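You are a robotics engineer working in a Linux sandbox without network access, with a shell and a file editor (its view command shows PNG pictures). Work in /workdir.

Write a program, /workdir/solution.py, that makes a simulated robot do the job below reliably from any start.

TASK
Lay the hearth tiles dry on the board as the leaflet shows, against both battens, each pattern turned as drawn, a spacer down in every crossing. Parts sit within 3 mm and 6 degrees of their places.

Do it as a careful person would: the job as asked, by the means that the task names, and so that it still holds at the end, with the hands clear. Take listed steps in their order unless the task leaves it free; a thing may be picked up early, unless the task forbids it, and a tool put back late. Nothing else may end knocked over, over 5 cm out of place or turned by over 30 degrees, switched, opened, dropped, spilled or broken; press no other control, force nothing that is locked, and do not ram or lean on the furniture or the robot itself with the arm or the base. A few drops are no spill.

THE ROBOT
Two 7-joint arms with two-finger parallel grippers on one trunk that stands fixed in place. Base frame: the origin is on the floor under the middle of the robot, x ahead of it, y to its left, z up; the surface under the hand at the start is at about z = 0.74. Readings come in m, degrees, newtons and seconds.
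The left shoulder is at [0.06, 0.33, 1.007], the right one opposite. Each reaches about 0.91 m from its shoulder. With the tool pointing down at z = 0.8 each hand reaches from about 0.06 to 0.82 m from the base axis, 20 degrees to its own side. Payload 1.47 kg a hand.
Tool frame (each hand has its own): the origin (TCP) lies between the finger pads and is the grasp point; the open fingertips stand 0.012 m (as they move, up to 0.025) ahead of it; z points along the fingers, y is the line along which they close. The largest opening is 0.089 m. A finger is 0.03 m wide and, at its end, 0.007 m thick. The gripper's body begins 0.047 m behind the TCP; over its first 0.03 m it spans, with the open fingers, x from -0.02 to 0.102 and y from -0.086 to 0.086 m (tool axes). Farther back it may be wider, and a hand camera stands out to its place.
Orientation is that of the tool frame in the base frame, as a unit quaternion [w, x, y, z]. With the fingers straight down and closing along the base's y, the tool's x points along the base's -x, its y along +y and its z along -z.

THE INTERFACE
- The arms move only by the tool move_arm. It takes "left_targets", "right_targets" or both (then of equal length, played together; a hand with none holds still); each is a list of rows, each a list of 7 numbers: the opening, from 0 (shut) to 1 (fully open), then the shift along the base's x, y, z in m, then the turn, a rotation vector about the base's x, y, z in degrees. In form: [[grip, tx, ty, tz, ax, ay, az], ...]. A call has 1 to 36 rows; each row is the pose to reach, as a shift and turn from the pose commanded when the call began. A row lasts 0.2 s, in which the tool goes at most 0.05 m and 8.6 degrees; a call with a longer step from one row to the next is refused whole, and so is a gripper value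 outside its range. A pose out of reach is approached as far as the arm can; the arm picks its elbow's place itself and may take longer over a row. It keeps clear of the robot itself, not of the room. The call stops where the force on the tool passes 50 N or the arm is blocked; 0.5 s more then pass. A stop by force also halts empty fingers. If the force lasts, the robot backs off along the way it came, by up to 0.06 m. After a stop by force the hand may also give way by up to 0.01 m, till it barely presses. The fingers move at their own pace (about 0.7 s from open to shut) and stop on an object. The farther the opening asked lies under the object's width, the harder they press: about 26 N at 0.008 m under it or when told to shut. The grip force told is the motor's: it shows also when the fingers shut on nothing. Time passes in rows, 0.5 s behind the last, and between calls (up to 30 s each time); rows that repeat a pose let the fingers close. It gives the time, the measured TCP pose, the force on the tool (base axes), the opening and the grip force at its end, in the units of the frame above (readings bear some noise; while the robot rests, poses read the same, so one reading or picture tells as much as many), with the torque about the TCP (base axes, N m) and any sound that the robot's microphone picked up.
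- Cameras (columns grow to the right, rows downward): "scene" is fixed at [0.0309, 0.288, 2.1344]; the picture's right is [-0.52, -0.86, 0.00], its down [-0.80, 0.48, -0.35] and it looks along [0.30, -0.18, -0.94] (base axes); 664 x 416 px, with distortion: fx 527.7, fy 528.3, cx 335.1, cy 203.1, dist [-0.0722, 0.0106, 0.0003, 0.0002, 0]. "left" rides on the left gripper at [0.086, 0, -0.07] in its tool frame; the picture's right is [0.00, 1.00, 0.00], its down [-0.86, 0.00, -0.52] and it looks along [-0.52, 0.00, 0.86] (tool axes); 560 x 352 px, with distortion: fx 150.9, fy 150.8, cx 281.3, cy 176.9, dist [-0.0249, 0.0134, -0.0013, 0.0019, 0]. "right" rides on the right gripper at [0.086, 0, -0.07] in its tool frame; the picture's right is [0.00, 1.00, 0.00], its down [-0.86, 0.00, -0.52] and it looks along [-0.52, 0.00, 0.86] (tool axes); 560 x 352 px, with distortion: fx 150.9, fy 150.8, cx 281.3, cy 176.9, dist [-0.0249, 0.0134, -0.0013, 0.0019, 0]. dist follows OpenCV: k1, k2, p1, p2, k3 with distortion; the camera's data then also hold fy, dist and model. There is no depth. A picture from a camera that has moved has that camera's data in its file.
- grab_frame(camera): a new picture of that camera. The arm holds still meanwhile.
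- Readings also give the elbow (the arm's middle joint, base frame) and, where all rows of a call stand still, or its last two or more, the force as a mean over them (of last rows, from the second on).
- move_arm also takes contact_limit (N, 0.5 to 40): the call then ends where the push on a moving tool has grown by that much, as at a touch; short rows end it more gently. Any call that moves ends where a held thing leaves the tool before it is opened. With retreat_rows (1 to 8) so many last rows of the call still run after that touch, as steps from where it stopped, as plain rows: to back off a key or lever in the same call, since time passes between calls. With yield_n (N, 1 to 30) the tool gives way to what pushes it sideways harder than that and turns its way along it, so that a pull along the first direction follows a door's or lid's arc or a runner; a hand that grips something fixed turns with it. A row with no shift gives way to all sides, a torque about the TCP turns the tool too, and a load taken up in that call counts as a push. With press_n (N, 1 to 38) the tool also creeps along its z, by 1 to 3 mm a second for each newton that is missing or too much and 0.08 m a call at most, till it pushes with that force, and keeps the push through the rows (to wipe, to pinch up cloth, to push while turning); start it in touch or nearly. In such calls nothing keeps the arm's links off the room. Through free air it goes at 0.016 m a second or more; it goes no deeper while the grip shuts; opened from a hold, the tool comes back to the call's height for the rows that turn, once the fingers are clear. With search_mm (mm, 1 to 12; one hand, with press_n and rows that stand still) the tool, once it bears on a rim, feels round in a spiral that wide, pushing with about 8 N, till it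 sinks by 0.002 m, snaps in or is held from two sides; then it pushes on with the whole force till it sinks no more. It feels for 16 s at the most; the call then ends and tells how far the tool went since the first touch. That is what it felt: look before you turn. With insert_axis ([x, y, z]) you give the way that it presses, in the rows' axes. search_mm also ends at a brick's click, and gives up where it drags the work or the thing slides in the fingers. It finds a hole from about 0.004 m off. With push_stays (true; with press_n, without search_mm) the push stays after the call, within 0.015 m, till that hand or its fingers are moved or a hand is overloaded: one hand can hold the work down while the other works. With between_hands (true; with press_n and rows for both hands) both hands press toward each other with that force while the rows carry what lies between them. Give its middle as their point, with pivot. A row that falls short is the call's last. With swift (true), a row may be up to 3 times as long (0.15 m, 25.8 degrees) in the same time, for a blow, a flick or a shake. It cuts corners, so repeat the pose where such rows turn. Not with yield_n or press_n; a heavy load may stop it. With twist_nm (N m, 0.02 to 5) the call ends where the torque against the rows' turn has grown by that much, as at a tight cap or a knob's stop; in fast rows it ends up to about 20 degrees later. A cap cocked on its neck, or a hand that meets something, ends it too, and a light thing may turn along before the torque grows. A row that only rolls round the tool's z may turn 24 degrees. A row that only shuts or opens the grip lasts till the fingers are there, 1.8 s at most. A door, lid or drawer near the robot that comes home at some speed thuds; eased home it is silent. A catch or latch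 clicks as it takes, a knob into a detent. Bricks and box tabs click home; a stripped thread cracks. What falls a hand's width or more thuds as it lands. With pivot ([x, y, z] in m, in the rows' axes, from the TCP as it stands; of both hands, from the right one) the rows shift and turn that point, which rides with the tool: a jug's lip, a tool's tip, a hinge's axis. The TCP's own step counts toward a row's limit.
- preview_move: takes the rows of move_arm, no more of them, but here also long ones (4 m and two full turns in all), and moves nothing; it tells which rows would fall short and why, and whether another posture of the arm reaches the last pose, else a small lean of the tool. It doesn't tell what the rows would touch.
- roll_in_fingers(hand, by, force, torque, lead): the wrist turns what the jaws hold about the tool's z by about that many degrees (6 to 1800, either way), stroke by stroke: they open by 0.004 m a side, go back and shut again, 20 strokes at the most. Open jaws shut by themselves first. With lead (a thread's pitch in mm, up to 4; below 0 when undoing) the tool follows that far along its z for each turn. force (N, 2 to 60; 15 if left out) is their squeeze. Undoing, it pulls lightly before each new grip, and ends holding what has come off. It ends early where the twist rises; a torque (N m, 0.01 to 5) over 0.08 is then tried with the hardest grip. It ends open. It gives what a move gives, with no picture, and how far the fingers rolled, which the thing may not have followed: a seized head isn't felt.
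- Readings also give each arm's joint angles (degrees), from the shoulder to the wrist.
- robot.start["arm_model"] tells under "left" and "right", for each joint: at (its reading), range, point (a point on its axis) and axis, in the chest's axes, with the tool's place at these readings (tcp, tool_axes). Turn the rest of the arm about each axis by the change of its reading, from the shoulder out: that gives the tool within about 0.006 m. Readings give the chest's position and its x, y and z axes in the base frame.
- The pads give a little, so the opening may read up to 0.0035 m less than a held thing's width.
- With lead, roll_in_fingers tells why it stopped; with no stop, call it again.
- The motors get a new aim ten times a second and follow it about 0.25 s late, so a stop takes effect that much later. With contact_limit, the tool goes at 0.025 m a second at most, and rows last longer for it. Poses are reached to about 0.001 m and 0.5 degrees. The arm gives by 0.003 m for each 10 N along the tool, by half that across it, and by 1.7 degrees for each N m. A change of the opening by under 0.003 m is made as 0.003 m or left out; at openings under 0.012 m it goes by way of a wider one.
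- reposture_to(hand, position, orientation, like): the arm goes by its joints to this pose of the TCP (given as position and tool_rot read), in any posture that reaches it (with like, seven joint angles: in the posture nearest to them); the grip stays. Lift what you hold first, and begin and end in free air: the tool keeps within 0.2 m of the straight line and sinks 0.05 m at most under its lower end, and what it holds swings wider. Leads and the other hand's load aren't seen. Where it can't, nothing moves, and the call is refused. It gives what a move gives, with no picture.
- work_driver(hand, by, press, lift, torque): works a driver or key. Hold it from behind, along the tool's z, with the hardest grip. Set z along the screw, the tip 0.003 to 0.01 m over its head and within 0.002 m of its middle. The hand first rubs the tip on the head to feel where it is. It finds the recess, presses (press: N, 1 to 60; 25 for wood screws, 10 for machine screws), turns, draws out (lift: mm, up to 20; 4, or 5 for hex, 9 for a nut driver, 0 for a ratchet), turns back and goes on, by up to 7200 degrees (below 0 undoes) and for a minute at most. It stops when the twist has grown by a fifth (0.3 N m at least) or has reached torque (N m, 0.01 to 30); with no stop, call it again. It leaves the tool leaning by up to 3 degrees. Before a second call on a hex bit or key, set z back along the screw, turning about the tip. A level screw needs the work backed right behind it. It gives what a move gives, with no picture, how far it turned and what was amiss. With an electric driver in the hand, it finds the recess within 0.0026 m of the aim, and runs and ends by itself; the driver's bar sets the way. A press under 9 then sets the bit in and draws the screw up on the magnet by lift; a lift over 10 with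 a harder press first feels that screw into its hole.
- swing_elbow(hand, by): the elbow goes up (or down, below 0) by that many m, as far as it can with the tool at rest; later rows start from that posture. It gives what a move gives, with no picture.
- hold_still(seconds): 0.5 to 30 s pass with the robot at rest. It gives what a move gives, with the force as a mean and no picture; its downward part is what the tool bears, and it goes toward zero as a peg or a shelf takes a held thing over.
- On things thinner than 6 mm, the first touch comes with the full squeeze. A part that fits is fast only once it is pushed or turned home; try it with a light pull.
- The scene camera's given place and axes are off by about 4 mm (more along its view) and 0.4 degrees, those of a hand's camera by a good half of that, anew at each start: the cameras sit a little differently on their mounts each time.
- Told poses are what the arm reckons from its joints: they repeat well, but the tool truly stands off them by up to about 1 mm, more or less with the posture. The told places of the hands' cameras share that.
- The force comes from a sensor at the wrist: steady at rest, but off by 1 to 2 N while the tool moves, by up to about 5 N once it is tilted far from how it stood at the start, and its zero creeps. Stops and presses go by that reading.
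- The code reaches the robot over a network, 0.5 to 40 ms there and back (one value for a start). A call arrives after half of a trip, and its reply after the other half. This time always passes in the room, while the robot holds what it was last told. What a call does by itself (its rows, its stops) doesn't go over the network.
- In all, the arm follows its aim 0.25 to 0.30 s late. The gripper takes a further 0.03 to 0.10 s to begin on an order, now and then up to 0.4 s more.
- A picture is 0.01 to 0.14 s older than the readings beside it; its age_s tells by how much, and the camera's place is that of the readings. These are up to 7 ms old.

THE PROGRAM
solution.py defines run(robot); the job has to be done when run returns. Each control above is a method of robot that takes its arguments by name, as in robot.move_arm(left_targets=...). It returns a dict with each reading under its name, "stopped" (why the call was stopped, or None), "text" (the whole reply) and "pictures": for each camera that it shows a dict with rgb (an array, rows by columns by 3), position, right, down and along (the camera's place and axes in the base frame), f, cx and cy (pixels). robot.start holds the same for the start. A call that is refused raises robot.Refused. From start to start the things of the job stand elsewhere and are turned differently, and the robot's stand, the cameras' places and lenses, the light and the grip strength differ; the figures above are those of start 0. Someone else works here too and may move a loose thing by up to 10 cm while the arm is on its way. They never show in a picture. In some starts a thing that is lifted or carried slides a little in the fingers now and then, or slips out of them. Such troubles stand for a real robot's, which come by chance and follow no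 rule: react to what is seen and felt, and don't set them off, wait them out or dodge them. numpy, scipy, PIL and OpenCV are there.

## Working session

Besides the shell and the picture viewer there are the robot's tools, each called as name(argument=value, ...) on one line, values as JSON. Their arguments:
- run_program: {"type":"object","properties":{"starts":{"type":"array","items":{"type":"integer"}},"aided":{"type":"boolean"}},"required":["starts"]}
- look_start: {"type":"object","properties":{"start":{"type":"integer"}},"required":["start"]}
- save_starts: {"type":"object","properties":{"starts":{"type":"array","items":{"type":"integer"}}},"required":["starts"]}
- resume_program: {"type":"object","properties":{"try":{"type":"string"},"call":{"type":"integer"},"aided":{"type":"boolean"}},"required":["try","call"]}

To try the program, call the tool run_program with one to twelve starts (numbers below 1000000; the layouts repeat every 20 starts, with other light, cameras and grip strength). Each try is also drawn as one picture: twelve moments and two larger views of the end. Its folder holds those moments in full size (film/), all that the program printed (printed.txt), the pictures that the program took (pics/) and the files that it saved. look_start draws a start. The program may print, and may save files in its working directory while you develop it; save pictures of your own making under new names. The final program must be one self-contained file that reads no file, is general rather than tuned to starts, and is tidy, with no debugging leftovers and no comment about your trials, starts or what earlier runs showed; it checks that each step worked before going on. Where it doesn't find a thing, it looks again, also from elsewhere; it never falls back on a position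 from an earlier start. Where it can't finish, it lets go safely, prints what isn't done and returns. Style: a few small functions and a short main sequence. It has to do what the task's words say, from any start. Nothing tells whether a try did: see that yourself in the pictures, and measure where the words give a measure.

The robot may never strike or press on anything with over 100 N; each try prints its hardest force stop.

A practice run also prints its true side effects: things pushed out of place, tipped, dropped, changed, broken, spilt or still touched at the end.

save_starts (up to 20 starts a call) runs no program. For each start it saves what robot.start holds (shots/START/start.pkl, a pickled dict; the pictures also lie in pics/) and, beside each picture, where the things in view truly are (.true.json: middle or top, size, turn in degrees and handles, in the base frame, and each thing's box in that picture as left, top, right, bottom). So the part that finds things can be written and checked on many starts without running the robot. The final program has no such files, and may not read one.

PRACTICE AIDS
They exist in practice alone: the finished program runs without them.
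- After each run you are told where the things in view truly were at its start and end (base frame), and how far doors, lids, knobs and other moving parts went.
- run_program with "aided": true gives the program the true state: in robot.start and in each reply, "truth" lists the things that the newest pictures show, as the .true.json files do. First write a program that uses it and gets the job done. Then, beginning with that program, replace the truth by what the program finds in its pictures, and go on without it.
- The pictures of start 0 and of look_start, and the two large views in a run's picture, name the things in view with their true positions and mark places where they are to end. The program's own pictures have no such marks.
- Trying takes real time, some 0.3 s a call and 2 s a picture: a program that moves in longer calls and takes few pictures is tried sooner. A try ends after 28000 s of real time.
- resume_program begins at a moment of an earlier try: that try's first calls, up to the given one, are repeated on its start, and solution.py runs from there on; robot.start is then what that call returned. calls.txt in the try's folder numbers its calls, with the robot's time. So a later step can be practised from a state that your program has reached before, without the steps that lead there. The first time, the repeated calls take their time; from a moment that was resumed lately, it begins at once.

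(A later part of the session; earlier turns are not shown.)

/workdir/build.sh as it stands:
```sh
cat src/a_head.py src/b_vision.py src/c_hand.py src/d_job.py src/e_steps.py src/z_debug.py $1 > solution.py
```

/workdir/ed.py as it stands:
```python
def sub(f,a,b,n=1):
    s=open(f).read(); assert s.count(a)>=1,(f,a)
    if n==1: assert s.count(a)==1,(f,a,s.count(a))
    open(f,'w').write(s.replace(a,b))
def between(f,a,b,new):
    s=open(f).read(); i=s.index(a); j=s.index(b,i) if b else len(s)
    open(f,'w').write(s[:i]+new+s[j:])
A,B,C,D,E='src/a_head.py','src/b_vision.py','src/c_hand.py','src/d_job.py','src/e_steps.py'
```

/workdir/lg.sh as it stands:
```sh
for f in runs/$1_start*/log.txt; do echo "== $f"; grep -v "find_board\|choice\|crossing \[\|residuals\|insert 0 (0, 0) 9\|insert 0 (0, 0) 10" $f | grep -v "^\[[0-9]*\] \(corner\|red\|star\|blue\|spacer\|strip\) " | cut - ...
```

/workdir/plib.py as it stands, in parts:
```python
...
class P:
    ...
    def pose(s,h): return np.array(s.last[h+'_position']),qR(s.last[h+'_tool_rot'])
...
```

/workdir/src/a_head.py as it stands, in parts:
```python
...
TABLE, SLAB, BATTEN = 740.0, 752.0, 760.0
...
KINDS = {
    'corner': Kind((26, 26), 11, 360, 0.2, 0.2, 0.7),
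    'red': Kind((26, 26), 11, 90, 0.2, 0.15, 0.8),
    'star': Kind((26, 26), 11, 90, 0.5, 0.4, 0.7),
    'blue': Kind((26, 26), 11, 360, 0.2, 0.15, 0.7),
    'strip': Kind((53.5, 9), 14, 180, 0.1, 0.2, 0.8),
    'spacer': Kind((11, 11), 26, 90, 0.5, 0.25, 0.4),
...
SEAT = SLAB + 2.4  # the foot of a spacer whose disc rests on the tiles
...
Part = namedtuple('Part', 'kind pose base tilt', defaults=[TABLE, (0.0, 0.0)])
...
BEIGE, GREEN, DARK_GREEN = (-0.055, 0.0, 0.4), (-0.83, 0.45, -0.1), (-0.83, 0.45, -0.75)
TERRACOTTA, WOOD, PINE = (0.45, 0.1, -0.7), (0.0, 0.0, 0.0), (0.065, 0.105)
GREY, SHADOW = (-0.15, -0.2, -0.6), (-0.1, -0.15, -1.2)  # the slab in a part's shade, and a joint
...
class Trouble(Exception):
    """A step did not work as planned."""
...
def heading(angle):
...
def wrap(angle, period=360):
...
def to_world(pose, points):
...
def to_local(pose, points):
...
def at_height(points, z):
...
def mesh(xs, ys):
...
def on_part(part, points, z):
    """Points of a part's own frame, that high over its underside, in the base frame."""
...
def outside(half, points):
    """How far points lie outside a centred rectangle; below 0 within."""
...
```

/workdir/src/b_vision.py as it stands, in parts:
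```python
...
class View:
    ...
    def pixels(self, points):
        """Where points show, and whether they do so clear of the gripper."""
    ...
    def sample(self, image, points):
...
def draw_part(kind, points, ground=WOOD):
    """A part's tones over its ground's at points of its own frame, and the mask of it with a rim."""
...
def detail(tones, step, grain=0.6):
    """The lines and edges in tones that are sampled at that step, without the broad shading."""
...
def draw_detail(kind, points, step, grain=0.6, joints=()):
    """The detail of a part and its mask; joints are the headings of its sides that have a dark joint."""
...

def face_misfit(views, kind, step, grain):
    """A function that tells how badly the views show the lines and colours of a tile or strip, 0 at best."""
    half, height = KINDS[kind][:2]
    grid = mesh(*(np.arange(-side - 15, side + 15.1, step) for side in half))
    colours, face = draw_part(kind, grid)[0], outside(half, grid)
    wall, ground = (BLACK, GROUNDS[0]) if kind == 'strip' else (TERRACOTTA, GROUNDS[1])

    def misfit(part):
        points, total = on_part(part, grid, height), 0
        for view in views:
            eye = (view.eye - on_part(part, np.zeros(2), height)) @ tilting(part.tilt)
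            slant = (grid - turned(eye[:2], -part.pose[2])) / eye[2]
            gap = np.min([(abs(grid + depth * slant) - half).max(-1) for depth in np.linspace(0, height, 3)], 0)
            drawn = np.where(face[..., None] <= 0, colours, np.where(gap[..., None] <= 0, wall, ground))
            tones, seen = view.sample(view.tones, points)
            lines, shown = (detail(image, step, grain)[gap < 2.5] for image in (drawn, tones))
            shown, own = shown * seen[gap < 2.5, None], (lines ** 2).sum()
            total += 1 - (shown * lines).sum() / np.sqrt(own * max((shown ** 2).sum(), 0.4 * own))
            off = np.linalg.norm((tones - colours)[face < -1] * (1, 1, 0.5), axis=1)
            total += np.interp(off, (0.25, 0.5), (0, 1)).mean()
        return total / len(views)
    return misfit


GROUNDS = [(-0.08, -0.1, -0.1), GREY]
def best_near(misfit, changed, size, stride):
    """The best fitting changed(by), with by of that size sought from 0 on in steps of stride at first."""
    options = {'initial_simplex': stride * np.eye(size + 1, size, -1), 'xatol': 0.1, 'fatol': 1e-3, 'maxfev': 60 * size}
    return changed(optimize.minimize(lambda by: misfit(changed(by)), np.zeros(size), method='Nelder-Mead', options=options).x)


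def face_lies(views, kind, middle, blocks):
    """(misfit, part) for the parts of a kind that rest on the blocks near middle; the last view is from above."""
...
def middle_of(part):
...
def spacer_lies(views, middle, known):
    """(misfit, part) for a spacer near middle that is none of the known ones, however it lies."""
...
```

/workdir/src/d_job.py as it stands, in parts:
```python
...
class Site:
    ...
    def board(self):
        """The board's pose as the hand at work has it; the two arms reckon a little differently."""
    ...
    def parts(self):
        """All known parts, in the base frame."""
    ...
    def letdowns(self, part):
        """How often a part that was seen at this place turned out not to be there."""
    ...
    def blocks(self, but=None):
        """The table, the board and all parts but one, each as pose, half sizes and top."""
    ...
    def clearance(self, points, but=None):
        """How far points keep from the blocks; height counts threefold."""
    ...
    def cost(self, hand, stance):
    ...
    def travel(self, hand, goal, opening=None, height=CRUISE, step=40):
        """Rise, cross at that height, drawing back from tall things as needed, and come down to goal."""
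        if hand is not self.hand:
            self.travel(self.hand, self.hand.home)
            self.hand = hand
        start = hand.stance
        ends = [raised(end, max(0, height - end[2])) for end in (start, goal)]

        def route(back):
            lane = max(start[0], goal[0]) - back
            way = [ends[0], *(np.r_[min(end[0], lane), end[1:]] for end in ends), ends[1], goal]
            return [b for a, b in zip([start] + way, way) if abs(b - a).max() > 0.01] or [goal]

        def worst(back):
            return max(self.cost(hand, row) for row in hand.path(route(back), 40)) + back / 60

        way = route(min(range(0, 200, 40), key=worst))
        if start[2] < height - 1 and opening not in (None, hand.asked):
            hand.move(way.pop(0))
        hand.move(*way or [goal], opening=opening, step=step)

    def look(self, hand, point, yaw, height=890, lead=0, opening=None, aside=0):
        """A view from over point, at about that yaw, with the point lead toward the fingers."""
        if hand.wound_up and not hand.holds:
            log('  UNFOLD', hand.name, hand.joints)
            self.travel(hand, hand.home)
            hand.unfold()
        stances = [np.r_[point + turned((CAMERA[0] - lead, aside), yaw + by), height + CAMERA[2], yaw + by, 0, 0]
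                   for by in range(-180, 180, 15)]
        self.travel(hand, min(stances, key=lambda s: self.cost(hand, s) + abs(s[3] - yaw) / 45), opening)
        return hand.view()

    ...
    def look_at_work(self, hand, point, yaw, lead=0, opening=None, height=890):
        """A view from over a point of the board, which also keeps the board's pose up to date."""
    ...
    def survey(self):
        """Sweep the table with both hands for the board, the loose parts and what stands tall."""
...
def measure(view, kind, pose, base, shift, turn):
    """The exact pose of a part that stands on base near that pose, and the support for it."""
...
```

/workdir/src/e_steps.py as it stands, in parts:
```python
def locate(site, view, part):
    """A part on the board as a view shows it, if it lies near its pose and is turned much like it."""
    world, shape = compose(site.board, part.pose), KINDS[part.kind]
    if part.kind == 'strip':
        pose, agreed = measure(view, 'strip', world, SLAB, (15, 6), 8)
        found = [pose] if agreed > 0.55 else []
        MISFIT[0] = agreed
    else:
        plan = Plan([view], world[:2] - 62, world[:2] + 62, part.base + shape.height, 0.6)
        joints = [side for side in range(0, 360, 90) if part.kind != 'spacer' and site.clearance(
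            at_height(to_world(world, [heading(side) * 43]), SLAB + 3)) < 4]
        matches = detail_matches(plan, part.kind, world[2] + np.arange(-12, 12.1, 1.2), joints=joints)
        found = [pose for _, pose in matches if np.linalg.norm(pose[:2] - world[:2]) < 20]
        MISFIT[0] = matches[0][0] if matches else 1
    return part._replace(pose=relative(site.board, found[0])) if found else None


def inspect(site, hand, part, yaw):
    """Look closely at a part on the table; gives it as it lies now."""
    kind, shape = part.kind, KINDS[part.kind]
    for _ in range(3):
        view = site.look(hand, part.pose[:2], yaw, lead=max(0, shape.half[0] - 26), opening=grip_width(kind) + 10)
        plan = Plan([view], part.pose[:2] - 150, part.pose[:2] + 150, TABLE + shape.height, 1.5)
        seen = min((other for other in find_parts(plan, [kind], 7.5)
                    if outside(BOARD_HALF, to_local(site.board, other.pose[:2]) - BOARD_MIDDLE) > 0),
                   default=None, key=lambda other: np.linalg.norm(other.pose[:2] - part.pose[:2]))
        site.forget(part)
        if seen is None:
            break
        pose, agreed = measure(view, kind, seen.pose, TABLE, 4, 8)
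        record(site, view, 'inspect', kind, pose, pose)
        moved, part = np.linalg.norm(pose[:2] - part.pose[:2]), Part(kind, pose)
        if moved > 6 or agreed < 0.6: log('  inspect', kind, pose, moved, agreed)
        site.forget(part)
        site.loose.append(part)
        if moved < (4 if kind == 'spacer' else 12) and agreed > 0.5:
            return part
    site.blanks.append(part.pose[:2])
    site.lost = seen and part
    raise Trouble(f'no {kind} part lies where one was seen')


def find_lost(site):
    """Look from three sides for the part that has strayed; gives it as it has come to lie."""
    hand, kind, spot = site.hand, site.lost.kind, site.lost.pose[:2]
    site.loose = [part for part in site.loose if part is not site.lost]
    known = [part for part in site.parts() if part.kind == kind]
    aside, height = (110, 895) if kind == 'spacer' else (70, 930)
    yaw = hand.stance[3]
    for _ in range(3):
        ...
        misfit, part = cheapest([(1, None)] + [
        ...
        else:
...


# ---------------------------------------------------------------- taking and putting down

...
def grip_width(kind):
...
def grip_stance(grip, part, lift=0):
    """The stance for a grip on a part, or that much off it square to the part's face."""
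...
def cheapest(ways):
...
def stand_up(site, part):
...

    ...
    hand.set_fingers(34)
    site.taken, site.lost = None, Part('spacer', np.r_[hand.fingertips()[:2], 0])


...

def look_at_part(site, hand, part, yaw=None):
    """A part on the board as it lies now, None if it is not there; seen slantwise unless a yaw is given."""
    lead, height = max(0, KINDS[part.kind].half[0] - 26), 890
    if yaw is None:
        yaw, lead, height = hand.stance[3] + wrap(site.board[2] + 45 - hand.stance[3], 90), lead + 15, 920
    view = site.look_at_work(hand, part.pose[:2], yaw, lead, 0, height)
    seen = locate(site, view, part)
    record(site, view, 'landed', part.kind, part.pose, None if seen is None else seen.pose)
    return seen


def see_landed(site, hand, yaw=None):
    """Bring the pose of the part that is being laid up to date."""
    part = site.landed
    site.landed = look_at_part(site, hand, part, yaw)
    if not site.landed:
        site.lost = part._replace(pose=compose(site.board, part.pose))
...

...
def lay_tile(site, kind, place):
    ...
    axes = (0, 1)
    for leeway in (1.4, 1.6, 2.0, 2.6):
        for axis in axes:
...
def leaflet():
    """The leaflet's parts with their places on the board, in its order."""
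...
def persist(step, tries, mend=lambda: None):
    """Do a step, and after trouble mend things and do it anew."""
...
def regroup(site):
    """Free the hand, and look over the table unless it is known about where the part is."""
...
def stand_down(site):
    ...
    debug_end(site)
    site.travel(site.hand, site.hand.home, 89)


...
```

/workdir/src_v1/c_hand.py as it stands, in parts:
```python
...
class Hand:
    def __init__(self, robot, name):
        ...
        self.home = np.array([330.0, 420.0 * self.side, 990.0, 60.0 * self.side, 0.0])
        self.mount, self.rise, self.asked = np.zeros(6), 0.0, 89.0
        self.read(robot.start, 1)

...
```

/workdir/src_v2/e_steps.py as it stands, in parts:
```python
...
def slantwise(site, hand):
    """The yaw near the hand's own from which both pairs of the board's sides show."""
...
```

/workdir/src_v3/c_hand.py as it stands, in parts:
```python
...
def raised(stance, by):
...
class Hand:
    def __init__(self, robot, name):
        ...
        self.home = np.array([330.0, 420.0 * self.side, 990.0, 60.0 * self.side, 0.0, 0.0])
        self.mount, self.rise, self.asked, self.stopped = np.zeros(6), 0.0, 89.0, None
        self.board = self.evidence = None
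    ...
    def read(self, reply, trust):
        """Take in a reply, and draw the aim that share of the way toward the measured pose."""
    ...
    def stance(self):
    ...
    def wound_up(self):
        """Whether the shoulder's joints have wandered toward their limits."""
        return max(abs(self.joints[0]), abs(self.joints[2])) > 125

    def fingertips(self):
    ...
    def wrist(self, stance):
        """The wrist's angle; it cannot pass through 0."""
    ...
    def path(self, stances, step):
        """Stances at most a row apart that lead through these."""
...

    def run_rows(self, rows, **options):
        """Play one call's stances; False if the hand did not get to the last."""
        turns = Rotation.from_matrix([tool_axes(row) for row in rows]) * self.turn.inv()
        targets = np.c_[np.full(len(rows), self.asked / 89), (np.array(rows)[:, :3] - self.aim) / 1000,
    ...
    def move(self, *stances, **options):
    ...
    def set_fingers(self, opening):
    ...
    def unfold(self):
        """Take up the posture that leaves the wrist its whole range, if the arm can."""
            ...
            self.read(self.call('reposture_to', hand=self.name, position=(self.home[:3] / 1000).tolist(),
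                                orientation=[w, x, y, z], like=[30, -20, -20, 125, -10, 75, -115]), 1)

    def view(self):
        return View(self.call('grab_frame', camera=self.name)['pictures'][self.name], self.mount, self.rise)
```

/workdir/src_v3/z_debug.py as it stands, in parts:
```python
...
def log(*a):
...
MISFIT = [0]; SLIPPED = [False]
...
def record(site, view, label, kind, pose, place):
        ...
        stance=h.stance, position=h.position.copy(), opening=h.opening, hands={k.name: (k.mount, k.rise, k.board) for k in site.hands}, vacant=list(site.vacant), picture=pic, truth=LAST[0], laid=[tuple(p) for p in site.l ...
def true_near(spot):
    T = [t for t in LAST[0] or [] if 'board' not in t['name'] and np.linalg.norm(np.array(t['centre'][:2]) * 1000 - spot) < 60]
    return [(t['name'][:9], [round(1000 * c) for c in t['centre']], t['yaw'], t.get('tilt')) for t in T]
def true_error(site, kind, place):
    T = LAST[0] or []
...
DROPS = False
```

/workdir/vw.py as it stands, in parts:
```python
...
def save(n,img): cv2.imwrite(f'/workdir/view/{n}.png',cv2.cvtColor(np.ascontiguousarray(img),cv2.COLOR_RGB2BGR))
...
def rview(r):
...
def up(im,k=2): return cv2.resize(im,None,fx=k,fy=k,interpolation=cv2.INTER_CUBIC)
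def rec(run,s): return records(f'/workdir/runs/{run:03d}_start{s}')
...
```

View /workdir/view/x.png

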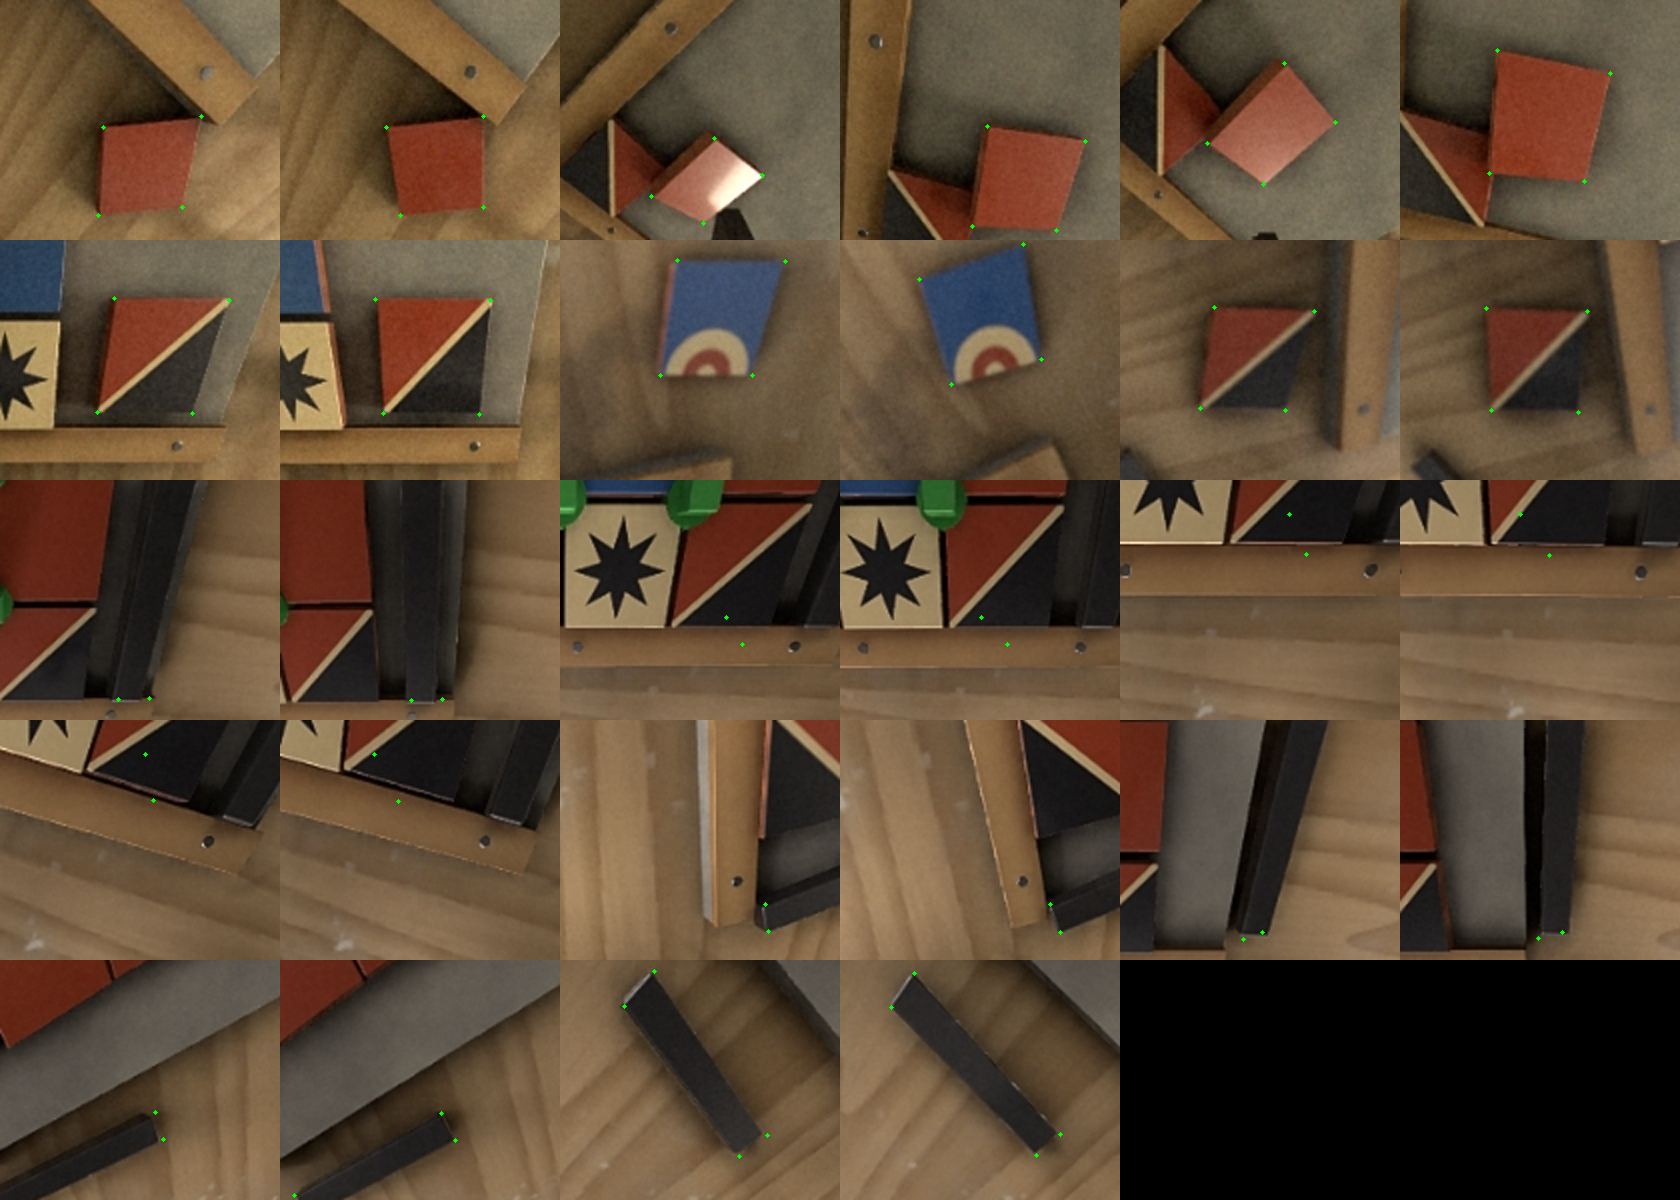

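```bash
cd /workdir && python - <<'X'
from ed import *
between(B,'def face_misfit','def best_near','''def face_misfit(views, kind, step, grain):
    """A function that tells how badly the views show the lines and colours of a part's upper face, 0 at best."""
    grid = mesh(*(np.arange(-half - 9, half + 9.1, step) for half in KINDS[kind].half))
    lines, mask = draw_detail(kind, grid, step, grain)
    lines, inner = lines[mask], outside(KINDS[kind].half, grid) < -1
    colours, own = draw_part(kind, grid)[0][inner], (lines ** 2).sum()

    def misfit(part):
        points, total = on_part(part, grid, KINDS[kind].height), 0
        for view in views:
            tones, seen = view.sample(view.tones, points)
            shown = detail(tones, step, grain)[mask] * seen[mask, None]
            total += 1 - (shown * lines).sum() / np.sqrt(own * max((shown ** 2).sum(), 0.4 * own))
            off = np.linalg.norm((tones[inner] - colours) * (1, 1, 0.5), axis=1)
            total += np.interp(off, (0.25, 0.5), (0, 1)).mean()
        return total / len(views)
    return misfit


''')
sub(A,"TERRACOTTA, WOOD, PINE = (0.45, 0.1, -0.7), (0.0, 0.0, 0.0), (0.065, 0.105)","WOOD, PINE = (0.0, 0.0, 0.0), (0.065, 0.105)")
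sub(A,"0.2, 0.2, 0.7),","0.2, 0.2, 0.8),"); sub(A,"0.2, 0.15, 0.8),","0.2, 0.15, 0.95),"); sub(A,"0.5, 0.4, 0.7),","0.5, 0.4, 0.8),"); sub(A,"0.2, 0.15, 0.7),","0.2, 0.15, 0.8),"); sub(A,"0.1, 0.2, 0.8),","0.1, 0.2, 0.9),")
# hands
sub(C,"self.mount, self.rise, self.asked, self.stopped = np.zeros(6), 0.0, 89.0, None","self.mount, self.rise, self.asked = np.zeros(6), 0.0, 89.0\n        self.stopped = self.fell_short = False")
sub(C,'''"""Whether the shoulder's joints have wandered toward their limits."""
        return max(''','''"""Whether the arm has fallen short, or the shoulder's joints have wandered toward their limits."""
        return self.fell_short or max(''')
sub(C,"""**options):
                    return False""","""**options):
                    self.fell_short |= not self.stopped
                    return False""")
sub(C,"like=[30, -20, -20, 125, -10, 75, -115]), 1)\n","like=[30, -20, -20, 125, -10, 75, -115]), 1)\n            self.fell_short = False\n")
sub(D,"""            self.travel(self.hand, self.hand.home)
            self.hand = hand
""","""            self.draw_back()
            self.hand = hand
""")
sub(D,'''    def look(self, hand, point''','''    def draw_back(self):
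        """Take the hand at work to its own side, and unfold its arm there if need be."""
        hand = self.hand
        with suppress(Trouble):
            self.travel(hand, hand.home)
        if hand.wound_up and hand.position[2] > 900:
            log('  UNFOLD', hand.name, hand.joints)
            hand.unfold()
        if np.linalg.norm(hand.position - hand.home[:3]) > 60:
            raise Trouble(f'the {hand.name} hand does not get clear')

    def look(self, hand, point''')
sub(D,"""        if hand.wound_up and not hand.holds:
            log('  UNFOLD', hand.name, hand.joints)
            self.travel(hand, hand.home)
            hand.unfold()
""","""        if hand is self.hand and hand.wound_up and not hand.holds:
            self.draw_back()
""")
sub(E,"    site.travel(site.hand, site.hand.home, 89)\n","    site.draw_back()\n")
# strips' presence
sub(E,"""        pose, agreed = measure(view, 'strip', world, SLAB, (15, 6), 8)
        found = [pose] if agreed > 0.55 else []
        MISFIT[0] = agreed
""","""        pose = measure(view, 'strip', world, SLAB, (15, 6), 8)[0]
        face = to_world(pose, mesh(*(np.arange(3 - half, half - 2, 2) for half in shape.half)))
        tones, seen = view.sample(view.tones, at_height(face, SLAB + shape.height))
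        found = [pose] if np.mean(seen & (tones[..., 2] < -0.4)) > 0.85 else []
        MISFIT[0] = np.mean(seen & (tones[..., 2] < -0.4))
""")
between(E,"def find_lost","# ---------------------------------------------------------------- taking",'''def look_for(site, kind, spot, yaw):
    """A stray part of a kind as three views of a spot show it to lie; None if they show none."""
    known = [part for part in site.parts() if part.kind == kind]
    aside, height = (110, 895) if kind == 'spacer' else (70, 940)
    views = [site.look(site.hand, spot, yaw, height, 25, 70, side * aside) for side in (-1, 1, 0)]
    for view in views: record(site, view, 'stray', kind, spot, None)
    lies = spacer_lies(views, spot, known) if kind == 'spacer' else face_lies(views, kind, spot, site.blocks())
    log('  lies', [(round(float(m), 2), middle_of(p).round(0).tolist(), round(float(p.pose[2])), round(float(np.hypot(*p.tilt)))) for m, p in lies[:1]], true_near(spot, kind))
    return cheapest([(KINDS[kind].stray, None)] + [
        (misfit + 0.07 * site.letdowns(part), part) for misfit, part in lies
        if all(np.linalg.norm(middle_of(part) - middle_of(other)) > 8 for other in known)])[1]


def find_lost(site):
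    """Look for the part that has strayed, where it was and then round about; gives it as it has come to lie."""
    hand, kind, spot = site.hand, site.lost.kind, site.lost.pose[:2]
    site.loose = [part for part in site.loose if part is not site.lost]
    site.lost, yaw = None, hand.stance[3]
    for spot in [spot, spot, *(spot + 80 * heading(way) for way in range(0, 360, 72))]:
        with suppress(Trouble):
            part = look_for(site, kind, spot, yaw)
            if part and np.linalg.norm(part.pose[:2] - spot) > 35:
                part = look_for(site, kind, part.pose[:2], yaw)
            if part:
                upright = np.hypot(*part.tilt) < (10 if kind == 'spacer' else 1)
                site.lost = part._replace(tilt=(0.0, 0.0)) if upright else part
                site.loose.append(site.lost)
                return site.lost
        yaw = hand.stance[3] + 70 * np.sign(180 - hand.wrist(hand.stance)) * hand.side
    raise Trouble(f'the {kind} part is not to be seen where it was')


''')
between(E,"def look_at_part","def see_landed",'''def look_at_part(site, hand, part, yaw=None):
    """A part on the board as it lies now, None if it is not there; seen at that yaw, else slantwise."""
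    lead = max(0, KINDS[part.kind].half[0] - 26)
    slant = hand.stance[3] + wrap(site.board[2] + 45 - hand.stance[3], 90)
    looks = [(yaw, lead, 890), (slant, lead + 15, 920), (slant + 90, lead + 15, 920)]
    for yaw, lead, height in looks[yaw is None:]:
        view = site.look_at_work(hand, part.pose[:2], yaw, lead, 0, height)
        seen = locate(site, view, part)
        record(site, view, 'landed', part.kind, part.pose, None if seen is None else seen.pose)
        if seen:
            return seen
        log('  NOT SEEN', part.kind, MISFIT[0])
    return None


''')
sub(E,"""        if seen is None:
            seen = look_at_part(site, hand, part, site.board[2] + 90)
""","")
sub(E,"for leeway in (1.4, 1.6, 2.0, 2.6):","for leeway in (1.8, 2.0, 2.2, 2.6):")
Z='src/z_debug.py'
between(Z,"def true_near","def true_error",'''KEY = {'red': 'plain', 'corner': 'black and', 'spacer': 'spacer', 'blue': 'blue', 'star': 'star', 'strip': 'strip'}
def true_near(spot, kind):
    T = [t for t in LAST[0] or [] if KEY[kind] in t['name'] and np.linalg.norm(np.array(t['centre'][:2]) * 1000 - spot) < 60]
    return [([round(1000 * c) for c in t['centre']], t['yaw'], t.get('tilt')) for t in T]
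''')
X
cat > mkbench.py <<'E'
import sys, vw, numpy as np
run,start,call,n=map(int,sys.argv[1:5]); extra=sys.argv[5:]
r=[r for r in vw.rec(run,start) if r['call']>call][0]
H={k:(np.round(m,3).tolist(),float(z),np.round(b,2).tolist()) for k,(m,z,b) in r['hands'].items()}
open('src/x_bench.py','w').write(f'''
HANDS, LAID, VACANT, N = {H!r}, {len(r['laid'])}, {np.round(r['vacant'],1).tolist()!r}, {n}
def get_ready(site):
    for h in site.hands:
        m, z, b = HANDS[h.name]; h.mount, h.rise, h.board, h.evidence = np.array(m), z, np.array(b), np.eye(3); h.read(h.robot.start, 1); h.asked = h.opening
    site.hand = min(site.hands, key=lambda h: h.position[2])
    site.laid = [Part(k, p, SEAT if k == 'spacer' else SLAB) for k, p in list(leaflet())[:LAID]]
    site.vacant = [np.array(v) for v in VACANT]
    site.survey()
RNG = np.random.default_rng(); _carry = carry; DROPS = Counter()
def carry(site, grip, goal):
    hand = site.hand
    if DROPS[len(site.laid)] >= N or np.linalg.norm(hand.stance[:2] - site.taken[:2]) > 25:
        return _carry(site, grip, goal)
    DROPS[len(site.laid)] += 1; RETRY[0] = True
    if DROPS[len(site.laid)] == 1: FROM[0] = hand.stance
    rim = mesh(*(np.linspace(-h, h, 5) for h in np.add(KINDS[grip.kind].half, 4))).reshape(-1, 2)
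    hard = RNG.random() < HARD
    end = hand.path([goal], 40)[-1]
    for _ in range(20):
        s = RNG.uniform(0.1, 1.1)
        mid = np.r_[FROM[0][:2] + s * (end - FROM[0])[:2] + RNG.uniform(-25, 25, 2), 0, end[3] + RNG.uniform(-50, 50), end[4:]]
        pts = to_world(np.r_[mid[:2], mid[3] - grip.quarter], rim)
        hs = [sum(site.clearance(np.array([[*p, z]]), None) <= 0 for z in (745, 756, 761, 770)) for p in pts]
        mid[2] = goal[2]
        if (np.ptp(hs) > 0) == hard and site.cost(hand, mid) < 20: break
    tallest = SEAT + 26 if any(part.kind == 'spacer' for part in site.laid) else TABLE + 26
    mid[2] = grip_stance(grip, Part(grip.kind, np.zeros(3), tallest + 8))[2]
    _carry(site, grip, mid)
    hand.set_fingers(grip_width(grip.kind) + 14); hand.move(raised(hand.stance, 25)); hand.set_fingers(max(0, grip_width(grip.kind) - 10))
    log('  DROPPED at', to_local(site.board, mid[:2]))
    hand.position = hand.position + np.r_[20 * heading(RNG.uniform(0, 360)), 0]
    raise Trouble('dropped')
FROM = [None]; RETRY = [False]; HARD = 0.7; COUNT_PARTS = 1
def lay_all(site):
    for kind, place in list(leaflet())[LAID:LAID + COUNT_PARTS]:
        log(kind, place)
        step = set_spacer if kind == 'spacer' else lay_tile
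        persist(lambda: step(site, kind, place), N + 10, lambda: regroup(site))
def check_all(site): pass
'''+'\n'.join(extra)+'\n')
E
python mkbench.py 27 8 521 5 "COUNT_PARTS=3; HARD=0.4"; sh build.sh src/x_bench.py; python -c "import solution"; sed -n '519,523p' runs/027_start8/calls.txt
```

```text
519 1022.1 s move_arm
520 1023.6 s move_arm
521 1023.6 s grab_frame
522 1027.7 s move_arm
523 1029.7 s move_arm
```

resume_program(try="027_start8", call=521, aided=true)

```text
start 8: the program ran to its end; ended at 1724 s after 387 calls; force stops 0; side effects: none; picture: runs/028_start8/film.png
truly, at the start (base frame, m): tile layout board middle [0.615, 0.09, 0.75], turned -90.0 degrees; black and red corner tile middle [0.587, 0.434, 0.745], turned -157.0 degrees; plain red tile middle [0.502, 0.267, 0.745], turned 174.0 degrees; plain red tile middle [0.505, -0.197, 0.745], turned 11.0 degrees; black and red corner tile middle [0.497, -0.096, 0.745], turned -5.0 degrees; beige star tile middle [0.687, -0.207, 0.745], turned -25.0 degrees; blue half rosette tile middle [0.726, 0.298, 0.745], turned -105.0 degrees; blue half rosette tile middle [0.596, -0.086, 0.745], turned -167.0 degrees; beige star tile middle [0.445, 0.446, 0.745], turned 163.0 degrees; black and red corner tile middle [0.606, 0.298, 0.745], turned -61.0 degrees; plain red tile middle [0.764, 0.46, 0.745], turned 76.0 degrees; plain red tile middle [0.584, -0.176, 0.745], turned -4.0 degrees; black and red corner tile middle [0.697, -0.094, 0.745], turned -7.0 degrees; green tile spacer middle [0.402, 0.271, 0.753], turned -67.0 degrees; green tile spacer middle [0.47, 0.129, 0.753], turned -81.0 degrees; green tile spacer middle [0.446, 0.228, 0.753], turned 87.0 degrees
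truly, at the end (base frame, m): tile layout board middle [0.615, 0.09, 0.75], turned -90.0 degrees; black and red corner tile middle [0.57, 0.172, 0.758], turned 0.0 degrees; plain red tile middle [0.681, 0.117, 0.758], turned 180.0 degrees; plain red tile middle [0.57, 0.117, 0.758], turned 0.0 degrees; black and red corner tile middle [0.681, 0.007, 0.758], turned -180.0 degrees; beige star tile middle [0.626, 0.006, 0.758], turned 0.0 degrees; blue half rosette tile middle [0.626, 0.118, 0.758], turned -90.0 degrees; blue half rosette tile middle [0.625, 0.063, 0.758], turned 90.0 degrees; beige star tile middle [0.625, 0.172, 0.758], turned 90.0 degrees; black and red corner tile middle [0.681, 0.172, 0.758], turned -90.0 degrees; plain red tile middle [0.57, 0.063, 0.758], turned 1.0 degrees; plain red tile middle [0.681, 0.063, 0.758], turned 0.0 degrees; black and red corner tile middle [0.57, 0.007, 0.758], turned 90.0 degrees; green tile spacer middle [0.598, 0.036, 0.768], turned -180.0 degrees; green tile spacer middle [0.653, 0.145, 0.768], turned -90.0 degrees; green tile spacer middle [0.598, 0.145, 0.768], turned -90.0 degrees
```

```bash
cd /workdir && sh lg.sh 028 190 | tail -n +3
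```

```text
[27]   DROPPED at [  55.49 -104.08]
[27] TROUBLE dropped
[33]   lies [(0.09, [602.0, 143.0, 776.0], 37, 1)] [([653, 145, 768], -90.0, 0), ([602, 142, 777], 125.0, 0)]
[40]   DROPPED at [  25.87 -186.06]
[40] TROUBLE dropped
[46]   lies [(0.1, [519.0, 172.0, 766.0], 72, 2)] [([519, 171, 766], 70.0, 0)]
[53]   DROPPED at [ 57.3  -98.58]
[53] TROUBLE dropped
[59]   lies [(0.11, [643.0, 182.0, 772.0], 78, 112)] [([653, 145, 768], -90.0, 0), ([644, 181, 773], -107.0, 107)]
[59]   STAND UP left [665.98 174.23 790.98 164.71  23.98   3.48] -88 -5.52 [420.04  80.8  775.5  180.   -70.     0.  ] 20.44
[61]   SHORT left [-1.08  2.17  2.42] [24.9, 79.6, -48.7, 22.9, 39.7, 106.3, -13.6]
[62] TROUBLE the fingers met something beside the spacer part
[63]   UNFOLD left [20.4, -45.9, -30.4, 146.1, -22.1, 76.4, -116.5]
[70]   lies [(0.06, [644.0, 185.0, 773.0], 79, 107)] [([653, 145, 768], -90.0, 0), ([644, 184, 773], -109.0, 106)]
[70]   STAND UP left [663.84 175.21 794.19 162.55  18.64   7.21] -88 2.60 [420.04  80.8  775.5  180.   -70.     0.  ] 20.43
[75]   stood 3.40 12.10 [130.9, 77.9, -48.5, 153.3, 47.2, -25.6, 65.2]
[80]   SHORT left [ 0.06 11.3  -0.1 ] [90.1, 85.1, -95.0, 94.3, -95.1, -94.6, 175.4]
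[82]   UNFOLD left [83.8, 20.6, -117.9, 121.9, -160.8, -69.3, 17.2]
[89]   lies [(0.1, [436.0, 80.0, 752.0], -3, 3)] [([436, 79, 753], -94.0, 0)]
[99]   DROPPED at [  12.49 -175.43]
[99] TROUBLE dropped
[105]   lies [(0.09, [531.0, 187.0, 765.0], 37, 0)] [([531, 186, 766], -58.0, 0)]
[112]   DROPPED at [  45.39 -139.35]
[112] TROUBLE dropped
[118]   lies [(0.09, [566.0, 155.0, 776.0], 50, 2)] [([567, 154, 777], -129.0, 0)]
[128]   insert 0 (0, 0) -0.70
[134]   SEATED [-0.2  0.2] 4.80 0.42 -0.50
[144]   DROPPED at [ 125.84 -187.73]
[144] TROUBLE dropped
[150]   lies [(0.08, [519.0, 72.0, 765.0], 33, 2)] []
[158]   DROPPED at [ 162.35 -293.52]
[158] TROUBLE dropped
[164]   lies [(0.1, [377.0, 12.0, 749.0], 126, 110)] []
[170]   lies [(0.1, [377.0, 12.0, 749.0], 127, 113)] []
[170]   STAND UP right [ 398.01   24.34  768.11 -146.08   24.71    3.12] -88 -4.98 [357.04  30.09 775.5  200.   -70.     0.  ] 17.62
[176]   stood 3.60 12.10 [82.8, 23.7, -13.1, 146.3, -126.1, 59.3, 174.3]
[184]   lies [(0.09, [375.0, 37.0, 753.0], 20, 1)] []
[194]   DROPPED at [ 160.42 -253.44]
[194] TROUBLE dropped
[195]   UNFOLD left [-130.0, 64.5, 133.9, 143.0, -40.7, 91.9, -95.4]
[202]   lies [(0.1, [452.0, 57.0, 752.0], 84, 2)] []
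[211]   DROPPED at [ 137.27 -279.23]
[211] TROUBLE dropped
[217]   lies [(0.11, [424.0, 62.0, 751.0], 85, 2)] []
[226]   DROPPED at [ 145.68 -232.7 ]
[226] TROUBLE dropped
[232]   lies [(0.13, [475.0, 59.0, 751.0], 4, 2)] []
[244]   insert 0 (0, 0) 0.60
[250]   SEATED [ 1.  -0.4] 1.20 0.43 -0.60
[260]   DROPPED at [  75.51 -184.52]
[260] TROUBLE dropped
[266]   lies [(0.08, [522.0, 123.0, 764.0], 13, 3)] [([522, 122, 766], -75.0, 0)]
[273]   DROPPED at [  23.83 -234.98]
[273] TROUBLE dropped
[279]   lies [(0.1, [450.0, 195.0, 749.0], 254, 108)] [([451, 194, 749], 166.0, 107)]
[279]   STAND UP right [428.93 200.77 770.3  -16.02  19.78  -0.02] -88 5.21 [351.89  30.16 775.5  200.   -70.     0.  ] 19.03
[286]   stood 5.40 12.10 [117.6, 61.0, -33.1, 145.6, 56.3, -51.3, 35.3]
[291]   UNFOLD right [134.8, 41.9, -158.7, 146.4, 14.6, 73.8, -153.2]
[296]   lies [(0.09, [367.0, 39.0, 753.0], 26, 4)] [([367, 39, 753], -156.0, 0)]
[306]   DROPPED at [  25.62 -217.01]
[306] TROUBLE dropped
[312]   lies [(0.12, [470.0, 132.0, 749.0], 229, 109)] [([470, 131, 749], 134.0, 107)]
[318]   lies [(0.15, [470.0, 132.0, 748.0], 222, 109)] [([470, 131, 749], 134.0, 107)]
[318]   STAND UP left [454.28 148.7  768.7  -46.89  21.17  -0.86] -88 -0.67 [411.52  79.3  775.5  180.   -70.     0.  ] 18.54
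[324]   stood 2.50 12.50 [12.6, 29.1, 43.4, 152.2, -124.8, 82.4, 163.1]
[332]   lies [(0.09, [427.0, 81.0, 752.0], 98, 1)] [([427, 80, 753], -171.0, 0)]
[341]   DROPPED at [ 157.5 -128.9]
[341] TROUBLE dropped
[347]   lies [(0.09, [582.0, 40.0, 775.0], 71, 0)] [([582, 39, 777], 163.0, 0)]
[354]   DROPPED at [  21.82 -245.  ]
[354] TROUBLE dropped
[360]   lies [(0.12, [443.0, 178.0, 752.0], 36, 3)] [([444, 177, 753], -142.0, 0)]
[376]   insert 2 (-0.8, 0) 0.10
[382]   SEATED [ 2.8  -0.99] 4.80 0.45 -0.60
```

```bash
cd /workdir && python - <<'X'
from ed import *
sub(E,"""    site.taken, site.lost = None, Part('spacer', np.r_[hand.fingertips()[:2], 0])
""","""    site.taken, site.lost, hand.tangled = None, Part('spacer', np.r_[hand.fingertips()[:2], 0]), True
""")
sub(C,"fell_short","tangled",0)
sub(C,"Whether the arm has fallen short, or","Whether the arm has got into an odd posture, or")
X
python mkbench.py 27 10 575 7 "COUNT_PARTS=2; HARD=0.6"; sh build.sh src/x_bench.py; python -c "import solution"
```

```text
(no output)
```

resume_program(try="027_start10", call=575, aided=true)

```text
start 10: the program ran to its end; ended at 1923 s after 417 calls; force stops 0; side effects: none; picture: runs/029_start10/film.png
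truly, at the start (base frame, m): tile layout board middle [0.463, -0.055, 0.75], turned 5.0 degrees; black and red corner tile middle [0.46, 0.215, 0.745], turned -88.0 degrees; plain red tile middle [0.314, 0.175, 0.745], turned -13.0 degrees; plain red tile middle [0.276, -0.293, 0.745], turned -122.0 degrees; black and red corner tile middle [0.373, -0.257, 0.745], turned 20.0 degrees; beige star tile middle [0.623, -0.33, 0.745], turned 81.0 degrees; blue half rosette tile middle [0.585, 0.157, 0.745], turned -97.0 degrees; blue half rosette tile middle [0.478, -0.228, 0.745], turned 0.0 degrees; beige star tile middle [0.356, 0.266, 0.745], turned -88.0 degrees; black and red corner tile middle [0.48, 0.131, 0.745], turned -15.0 degrees; plain red tile middle [0.607, 0.265, 0.745], turned 108.0 degrees; plain red tile middle [0.455, -0.374, 0.745], turned 3.0 degrees; black and red corner tile middle [0.577, -0.233, 0.745], turned -2.0 degrees; green tile spacer middle [0.396, 0.167, 0.753], turned 173.0 degrees; green tile spacer middle [0.269, 0.056, 0.753], turned -179.0 degrees; green tile spacer middle [0.277, 0.007, 0.753], turned 94.0 degrees
truly, at the end (base frame, m): tile layout board middle [0.463, -0.055, 0.75], turned 5.0 degrees; black and red corner tile middle [0.542, 0.017, 0.758], turned -85.0 degrees; plain red tile middle [0.432, 0.008, 0.758], turned 5.0 degrees; plain red tile middle [0.496, -0.123, 0.758], turned -85.0 degrees; black and red corner tile middle [0.385, -0.106, 0.758], turned 94.0 degrees; beige star tile middle [0.381, -0.051, 0.758], turned 94.0 degrees; blue half rosette tile middle [0.491, -0.042, 0.758], turned -175.0 degrees; blue half rosette tile middle [0.436, -0.046, 0.758], turned 4.0 degrees; beige star tile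 middle [0.565, -0.037, 0.758], turned -86.0 degrees; black and red corner tile middle [0.376, 0.004, 0.758], turned 5.0 degrees; plain red tile middle [0.487, 0.013, 0.758], turned 95.0 degrees; plain red tile middle [0.441, -0.102, 0.758], turned 5.0 degrees; black and red corner tile middle [0.551, -0.093, 0.758], turned -176.0 degrees; green tile spacer middle [0.462, -0.017, 0.768], turned -175.0 degrees; green tile spacer middle [0.522, -0.067, 0.768], turned -178.0 degrees; green tile spacer middle [0.407, -0.021, 0.768], turned 94.0 degrees
Stopped, as the strip part did not come down on the board. Not done: strip, strip, the last check.
```

```bash
cd /workdir && sh lg.sh 029 150 | tail -n +3 | grep -v "TROUBLE dropped" | head -90
```

```text
[27]   DROPPED at [  65.78 -167.15]
[33]   lies [(0.91, [419.0, -153.0, 759.0], -11, 0)] []
[39]   lies [(0.66, [424.0, -143.0, 766.0], 150, 13)] []
[47]   DROPPED at [  69.5  -223.36]
[53]   lies [(0.86, [438.0, -192.0, 754.0], 158, 12)] []
[56]   grip 14.10
[57] TROUBLE the strip part is not in the grip
[64]   lies [(0.76, [438.0, -192.0, 754.0], 159, 14)] []
[67]   grip 14.10
[68] TROUBLE the strip part is not in the grip
[75]   lies [(0.82, [438.0, -194.0, 754.0], 158, 13)] []
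[78]   grip 14.10
[79] TROUBLE the strip part is not in the grip
[86]   lies [(0.77, [437.0, -193.0, 754.0], 159, 13)] []
[92]   lies [(0.69, [438.0, -192.0, 754.0], 159, 14)] []
[95]   grip 14.10
[96] TROUBLE the strip part is not in the grip
[103]   lies [(0.77, [437.0, -191.0, 754.0], 160, 14)] []
[109]   lies [(0.68, [438.0, -190.0, 754.0], 160, 14)] []
[112]   grip 14.10
[113] TROUBLE the strip part is not in the grip
[120]   lies [(0.76, [438.0, -191.0, 754.0], 160, 14)] []
[126]   lies [(0.67, [438.0, -190.0, 754.0], 160, 15)] []
[129]   grip 14.10
[130] TROUBLE the strip part is not in the grip
[137]   lies [(0.76, [438.0, -189.0, 754.0], 162, 15)] []
[143]   lies [(0.65, [439.0, -188.0, 755.0], 161, 15)] []
[149]   lies [(0.71, [438.0, -189.0, 755.0], 161, 15)] []
[152]   grip 8.00
[153] TROUBLE the strip part is not in the grip
[160]   lies [(0.88, [418.0, -185.0, 756.0], 160, 17)] []
[166]   lies [(0.79, [439.0, -188.0, 755.0], 161, 15)] []
[173]   lies [(0.6, [437.0, -189.0, 755.0], 161, 15)] []
[179]   lies [(0.71, [439.0, -187.0, 755.0], 160, 15)] []
[184]   DRAG right strip [ -0. -26.] [0.22 0.15]
[192]   lies [(0.57, [438.0, -188.0, 755.0], 161, 15)] []
[198]   lies [(0.77, [438.0, -188.0, 755.0], 161, 15)] []
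[204]   lies [(0.64, [437.0, -189.0, 755.0], 161, 15)] []
[213]   lies [(0.89, [565.0, -101.0, 770.0], 50, 0)] []
[219]   lies [(0.79, [565.0, -97.0, 770.0], 50, 0)] []
[222]   grip 8.40
[223] TROUBLE the strip part is not in the grip
[233]   lies [(0.83, [582.0, -37.0, 759.0], 96, 0)] []
[242]   lies [(0.77, [579.0, -12.0, 759.0], 95, 0)] []
[247]   DRAG right strip [26.  0.] [-0.12  0.18]
[256]   lies [(0.77, [581.0, -11.0, 759.0], 93, 0)] []
[262]   DRAG right strip [26.  0.] [ 0.12 -0.32]
[270]   lies [(0.94, [564.0, -90.0, 770.0], 49, 0)] []
[276]   lies [(1.11, [569.0, -95.0, 770.0], 49, 0)] []
[282]   lies [(1.18, [599.0, -27.0, 753.0], 94, 6)] []
[288]   lies [(1.19, [574.0, 13.0, 767.0], 138, 24)] []
[294]   lies [(1.14, [573.0, 39.0, 767.0], 2, 20)] []
[300]   lies [(1.09, [541.0, -124.0, 769.0], 49, 14)] []
[306]   lies [(1.05, [591.0, -115.0, 759.0], 93, 0)] []
[306] TROUBLE the strip part is not to be seen where it was
[323] survey [347.5   30.41   4.46] {'corner': 0, 'red': 0, 'star': 0, 'blue': 0, 'strip': 2, 'spacer': 0}
[332]   DROPPED at [  33.93 -234.04]
[338]   lies [(0.27, [415.0, -225.0, 747.0], 167, 0)] []
[348]   DROPPED at [  44.64 -322.26]
[354]   lies [(0.57, [421.0, -289.0, 747.0], 53, 0)] []
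[363]   DROPPED at [  11.45 -323.57]
[369]   lies [(0.51, [387.0, -289.0, 747.0], 142, 0)] []
[371]   inspect strip [ 385.71 -289.72  142.02] 1.14 0.58
[378]   DROPPED at [  23.32 -335.06]
[384]   lies [(0.53, [398.0, -302.0, 747.0], 42, 0)] []
[393]   DROPPED at [  25.65 -252.31]
[399]   lies [(0.52, [394.0, -217.0, 747.0], 169, 0)] []
[408]   down 11.73 18.10
[408] TROUBLE the strip part did not come down on the board
Stopped, as the strip part did not come down on the board. Not done: strip, strip, the last check.
```

```bash
cd /workdir && ls runs | tail -3 && cat > t21.py <<'E'
import vw, numpy as np, cv2, solution as S, sys
run,s=map(int,sys.argv[1:3]); R=[r for r in vw.rec(run,s) if r['label']=='stray']
ims=[]
for k in eval(sys.argv[3]):
    for r in R[3*k:3*k+3:eval(sys.argv[4]) if len(sys.argv)>4 else 1]:
        v=vw.rview(r); uv=v.pixels(np.r_[r['pose'],755.])[0].astype(int); c=(uv-(90,75)).clip(0,(380,202))
        im=vw.up(np.clip(v.rgb[c[1]:c[1]+150,c[0]:c[0]+180]*1.9,0,255).astype('u1'),2).copy()
        cv2.putText(im,f"{k} {r['call']}",(4,16),0,.5,(255,255,0)); ims.append(im)
vw.save('x',vw.grid(ims,4))
print([(k,R[3*k+2]['call']) for k in range(len(R)//3)])
E
python t21.py 29 10 0,1,2,5,17,20 2
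```

```text
027_start8
028_start8
029_start10
[(0, 33), (1, 39), (2, 53), (3, 64), (4, 75), (5, 86), (6, 92), (7, 103), (8, 109), (9, 120), (10, 126), (11, 137), (12, 143), (13, 149), (14, 160), (15, 166), (16, 173), (17, 179), (18, 192), (19, 198), (20, 204), (21, 213), (22, 219), (23, 233), (24, 242), (25, 256), (26, 270), (27, 276), (28, 282), (29, 288), (30, 294), (31, 300), (32, 306), (33, 338), (34, 354), (35, 369), (36, 384), (37, 399)]
```

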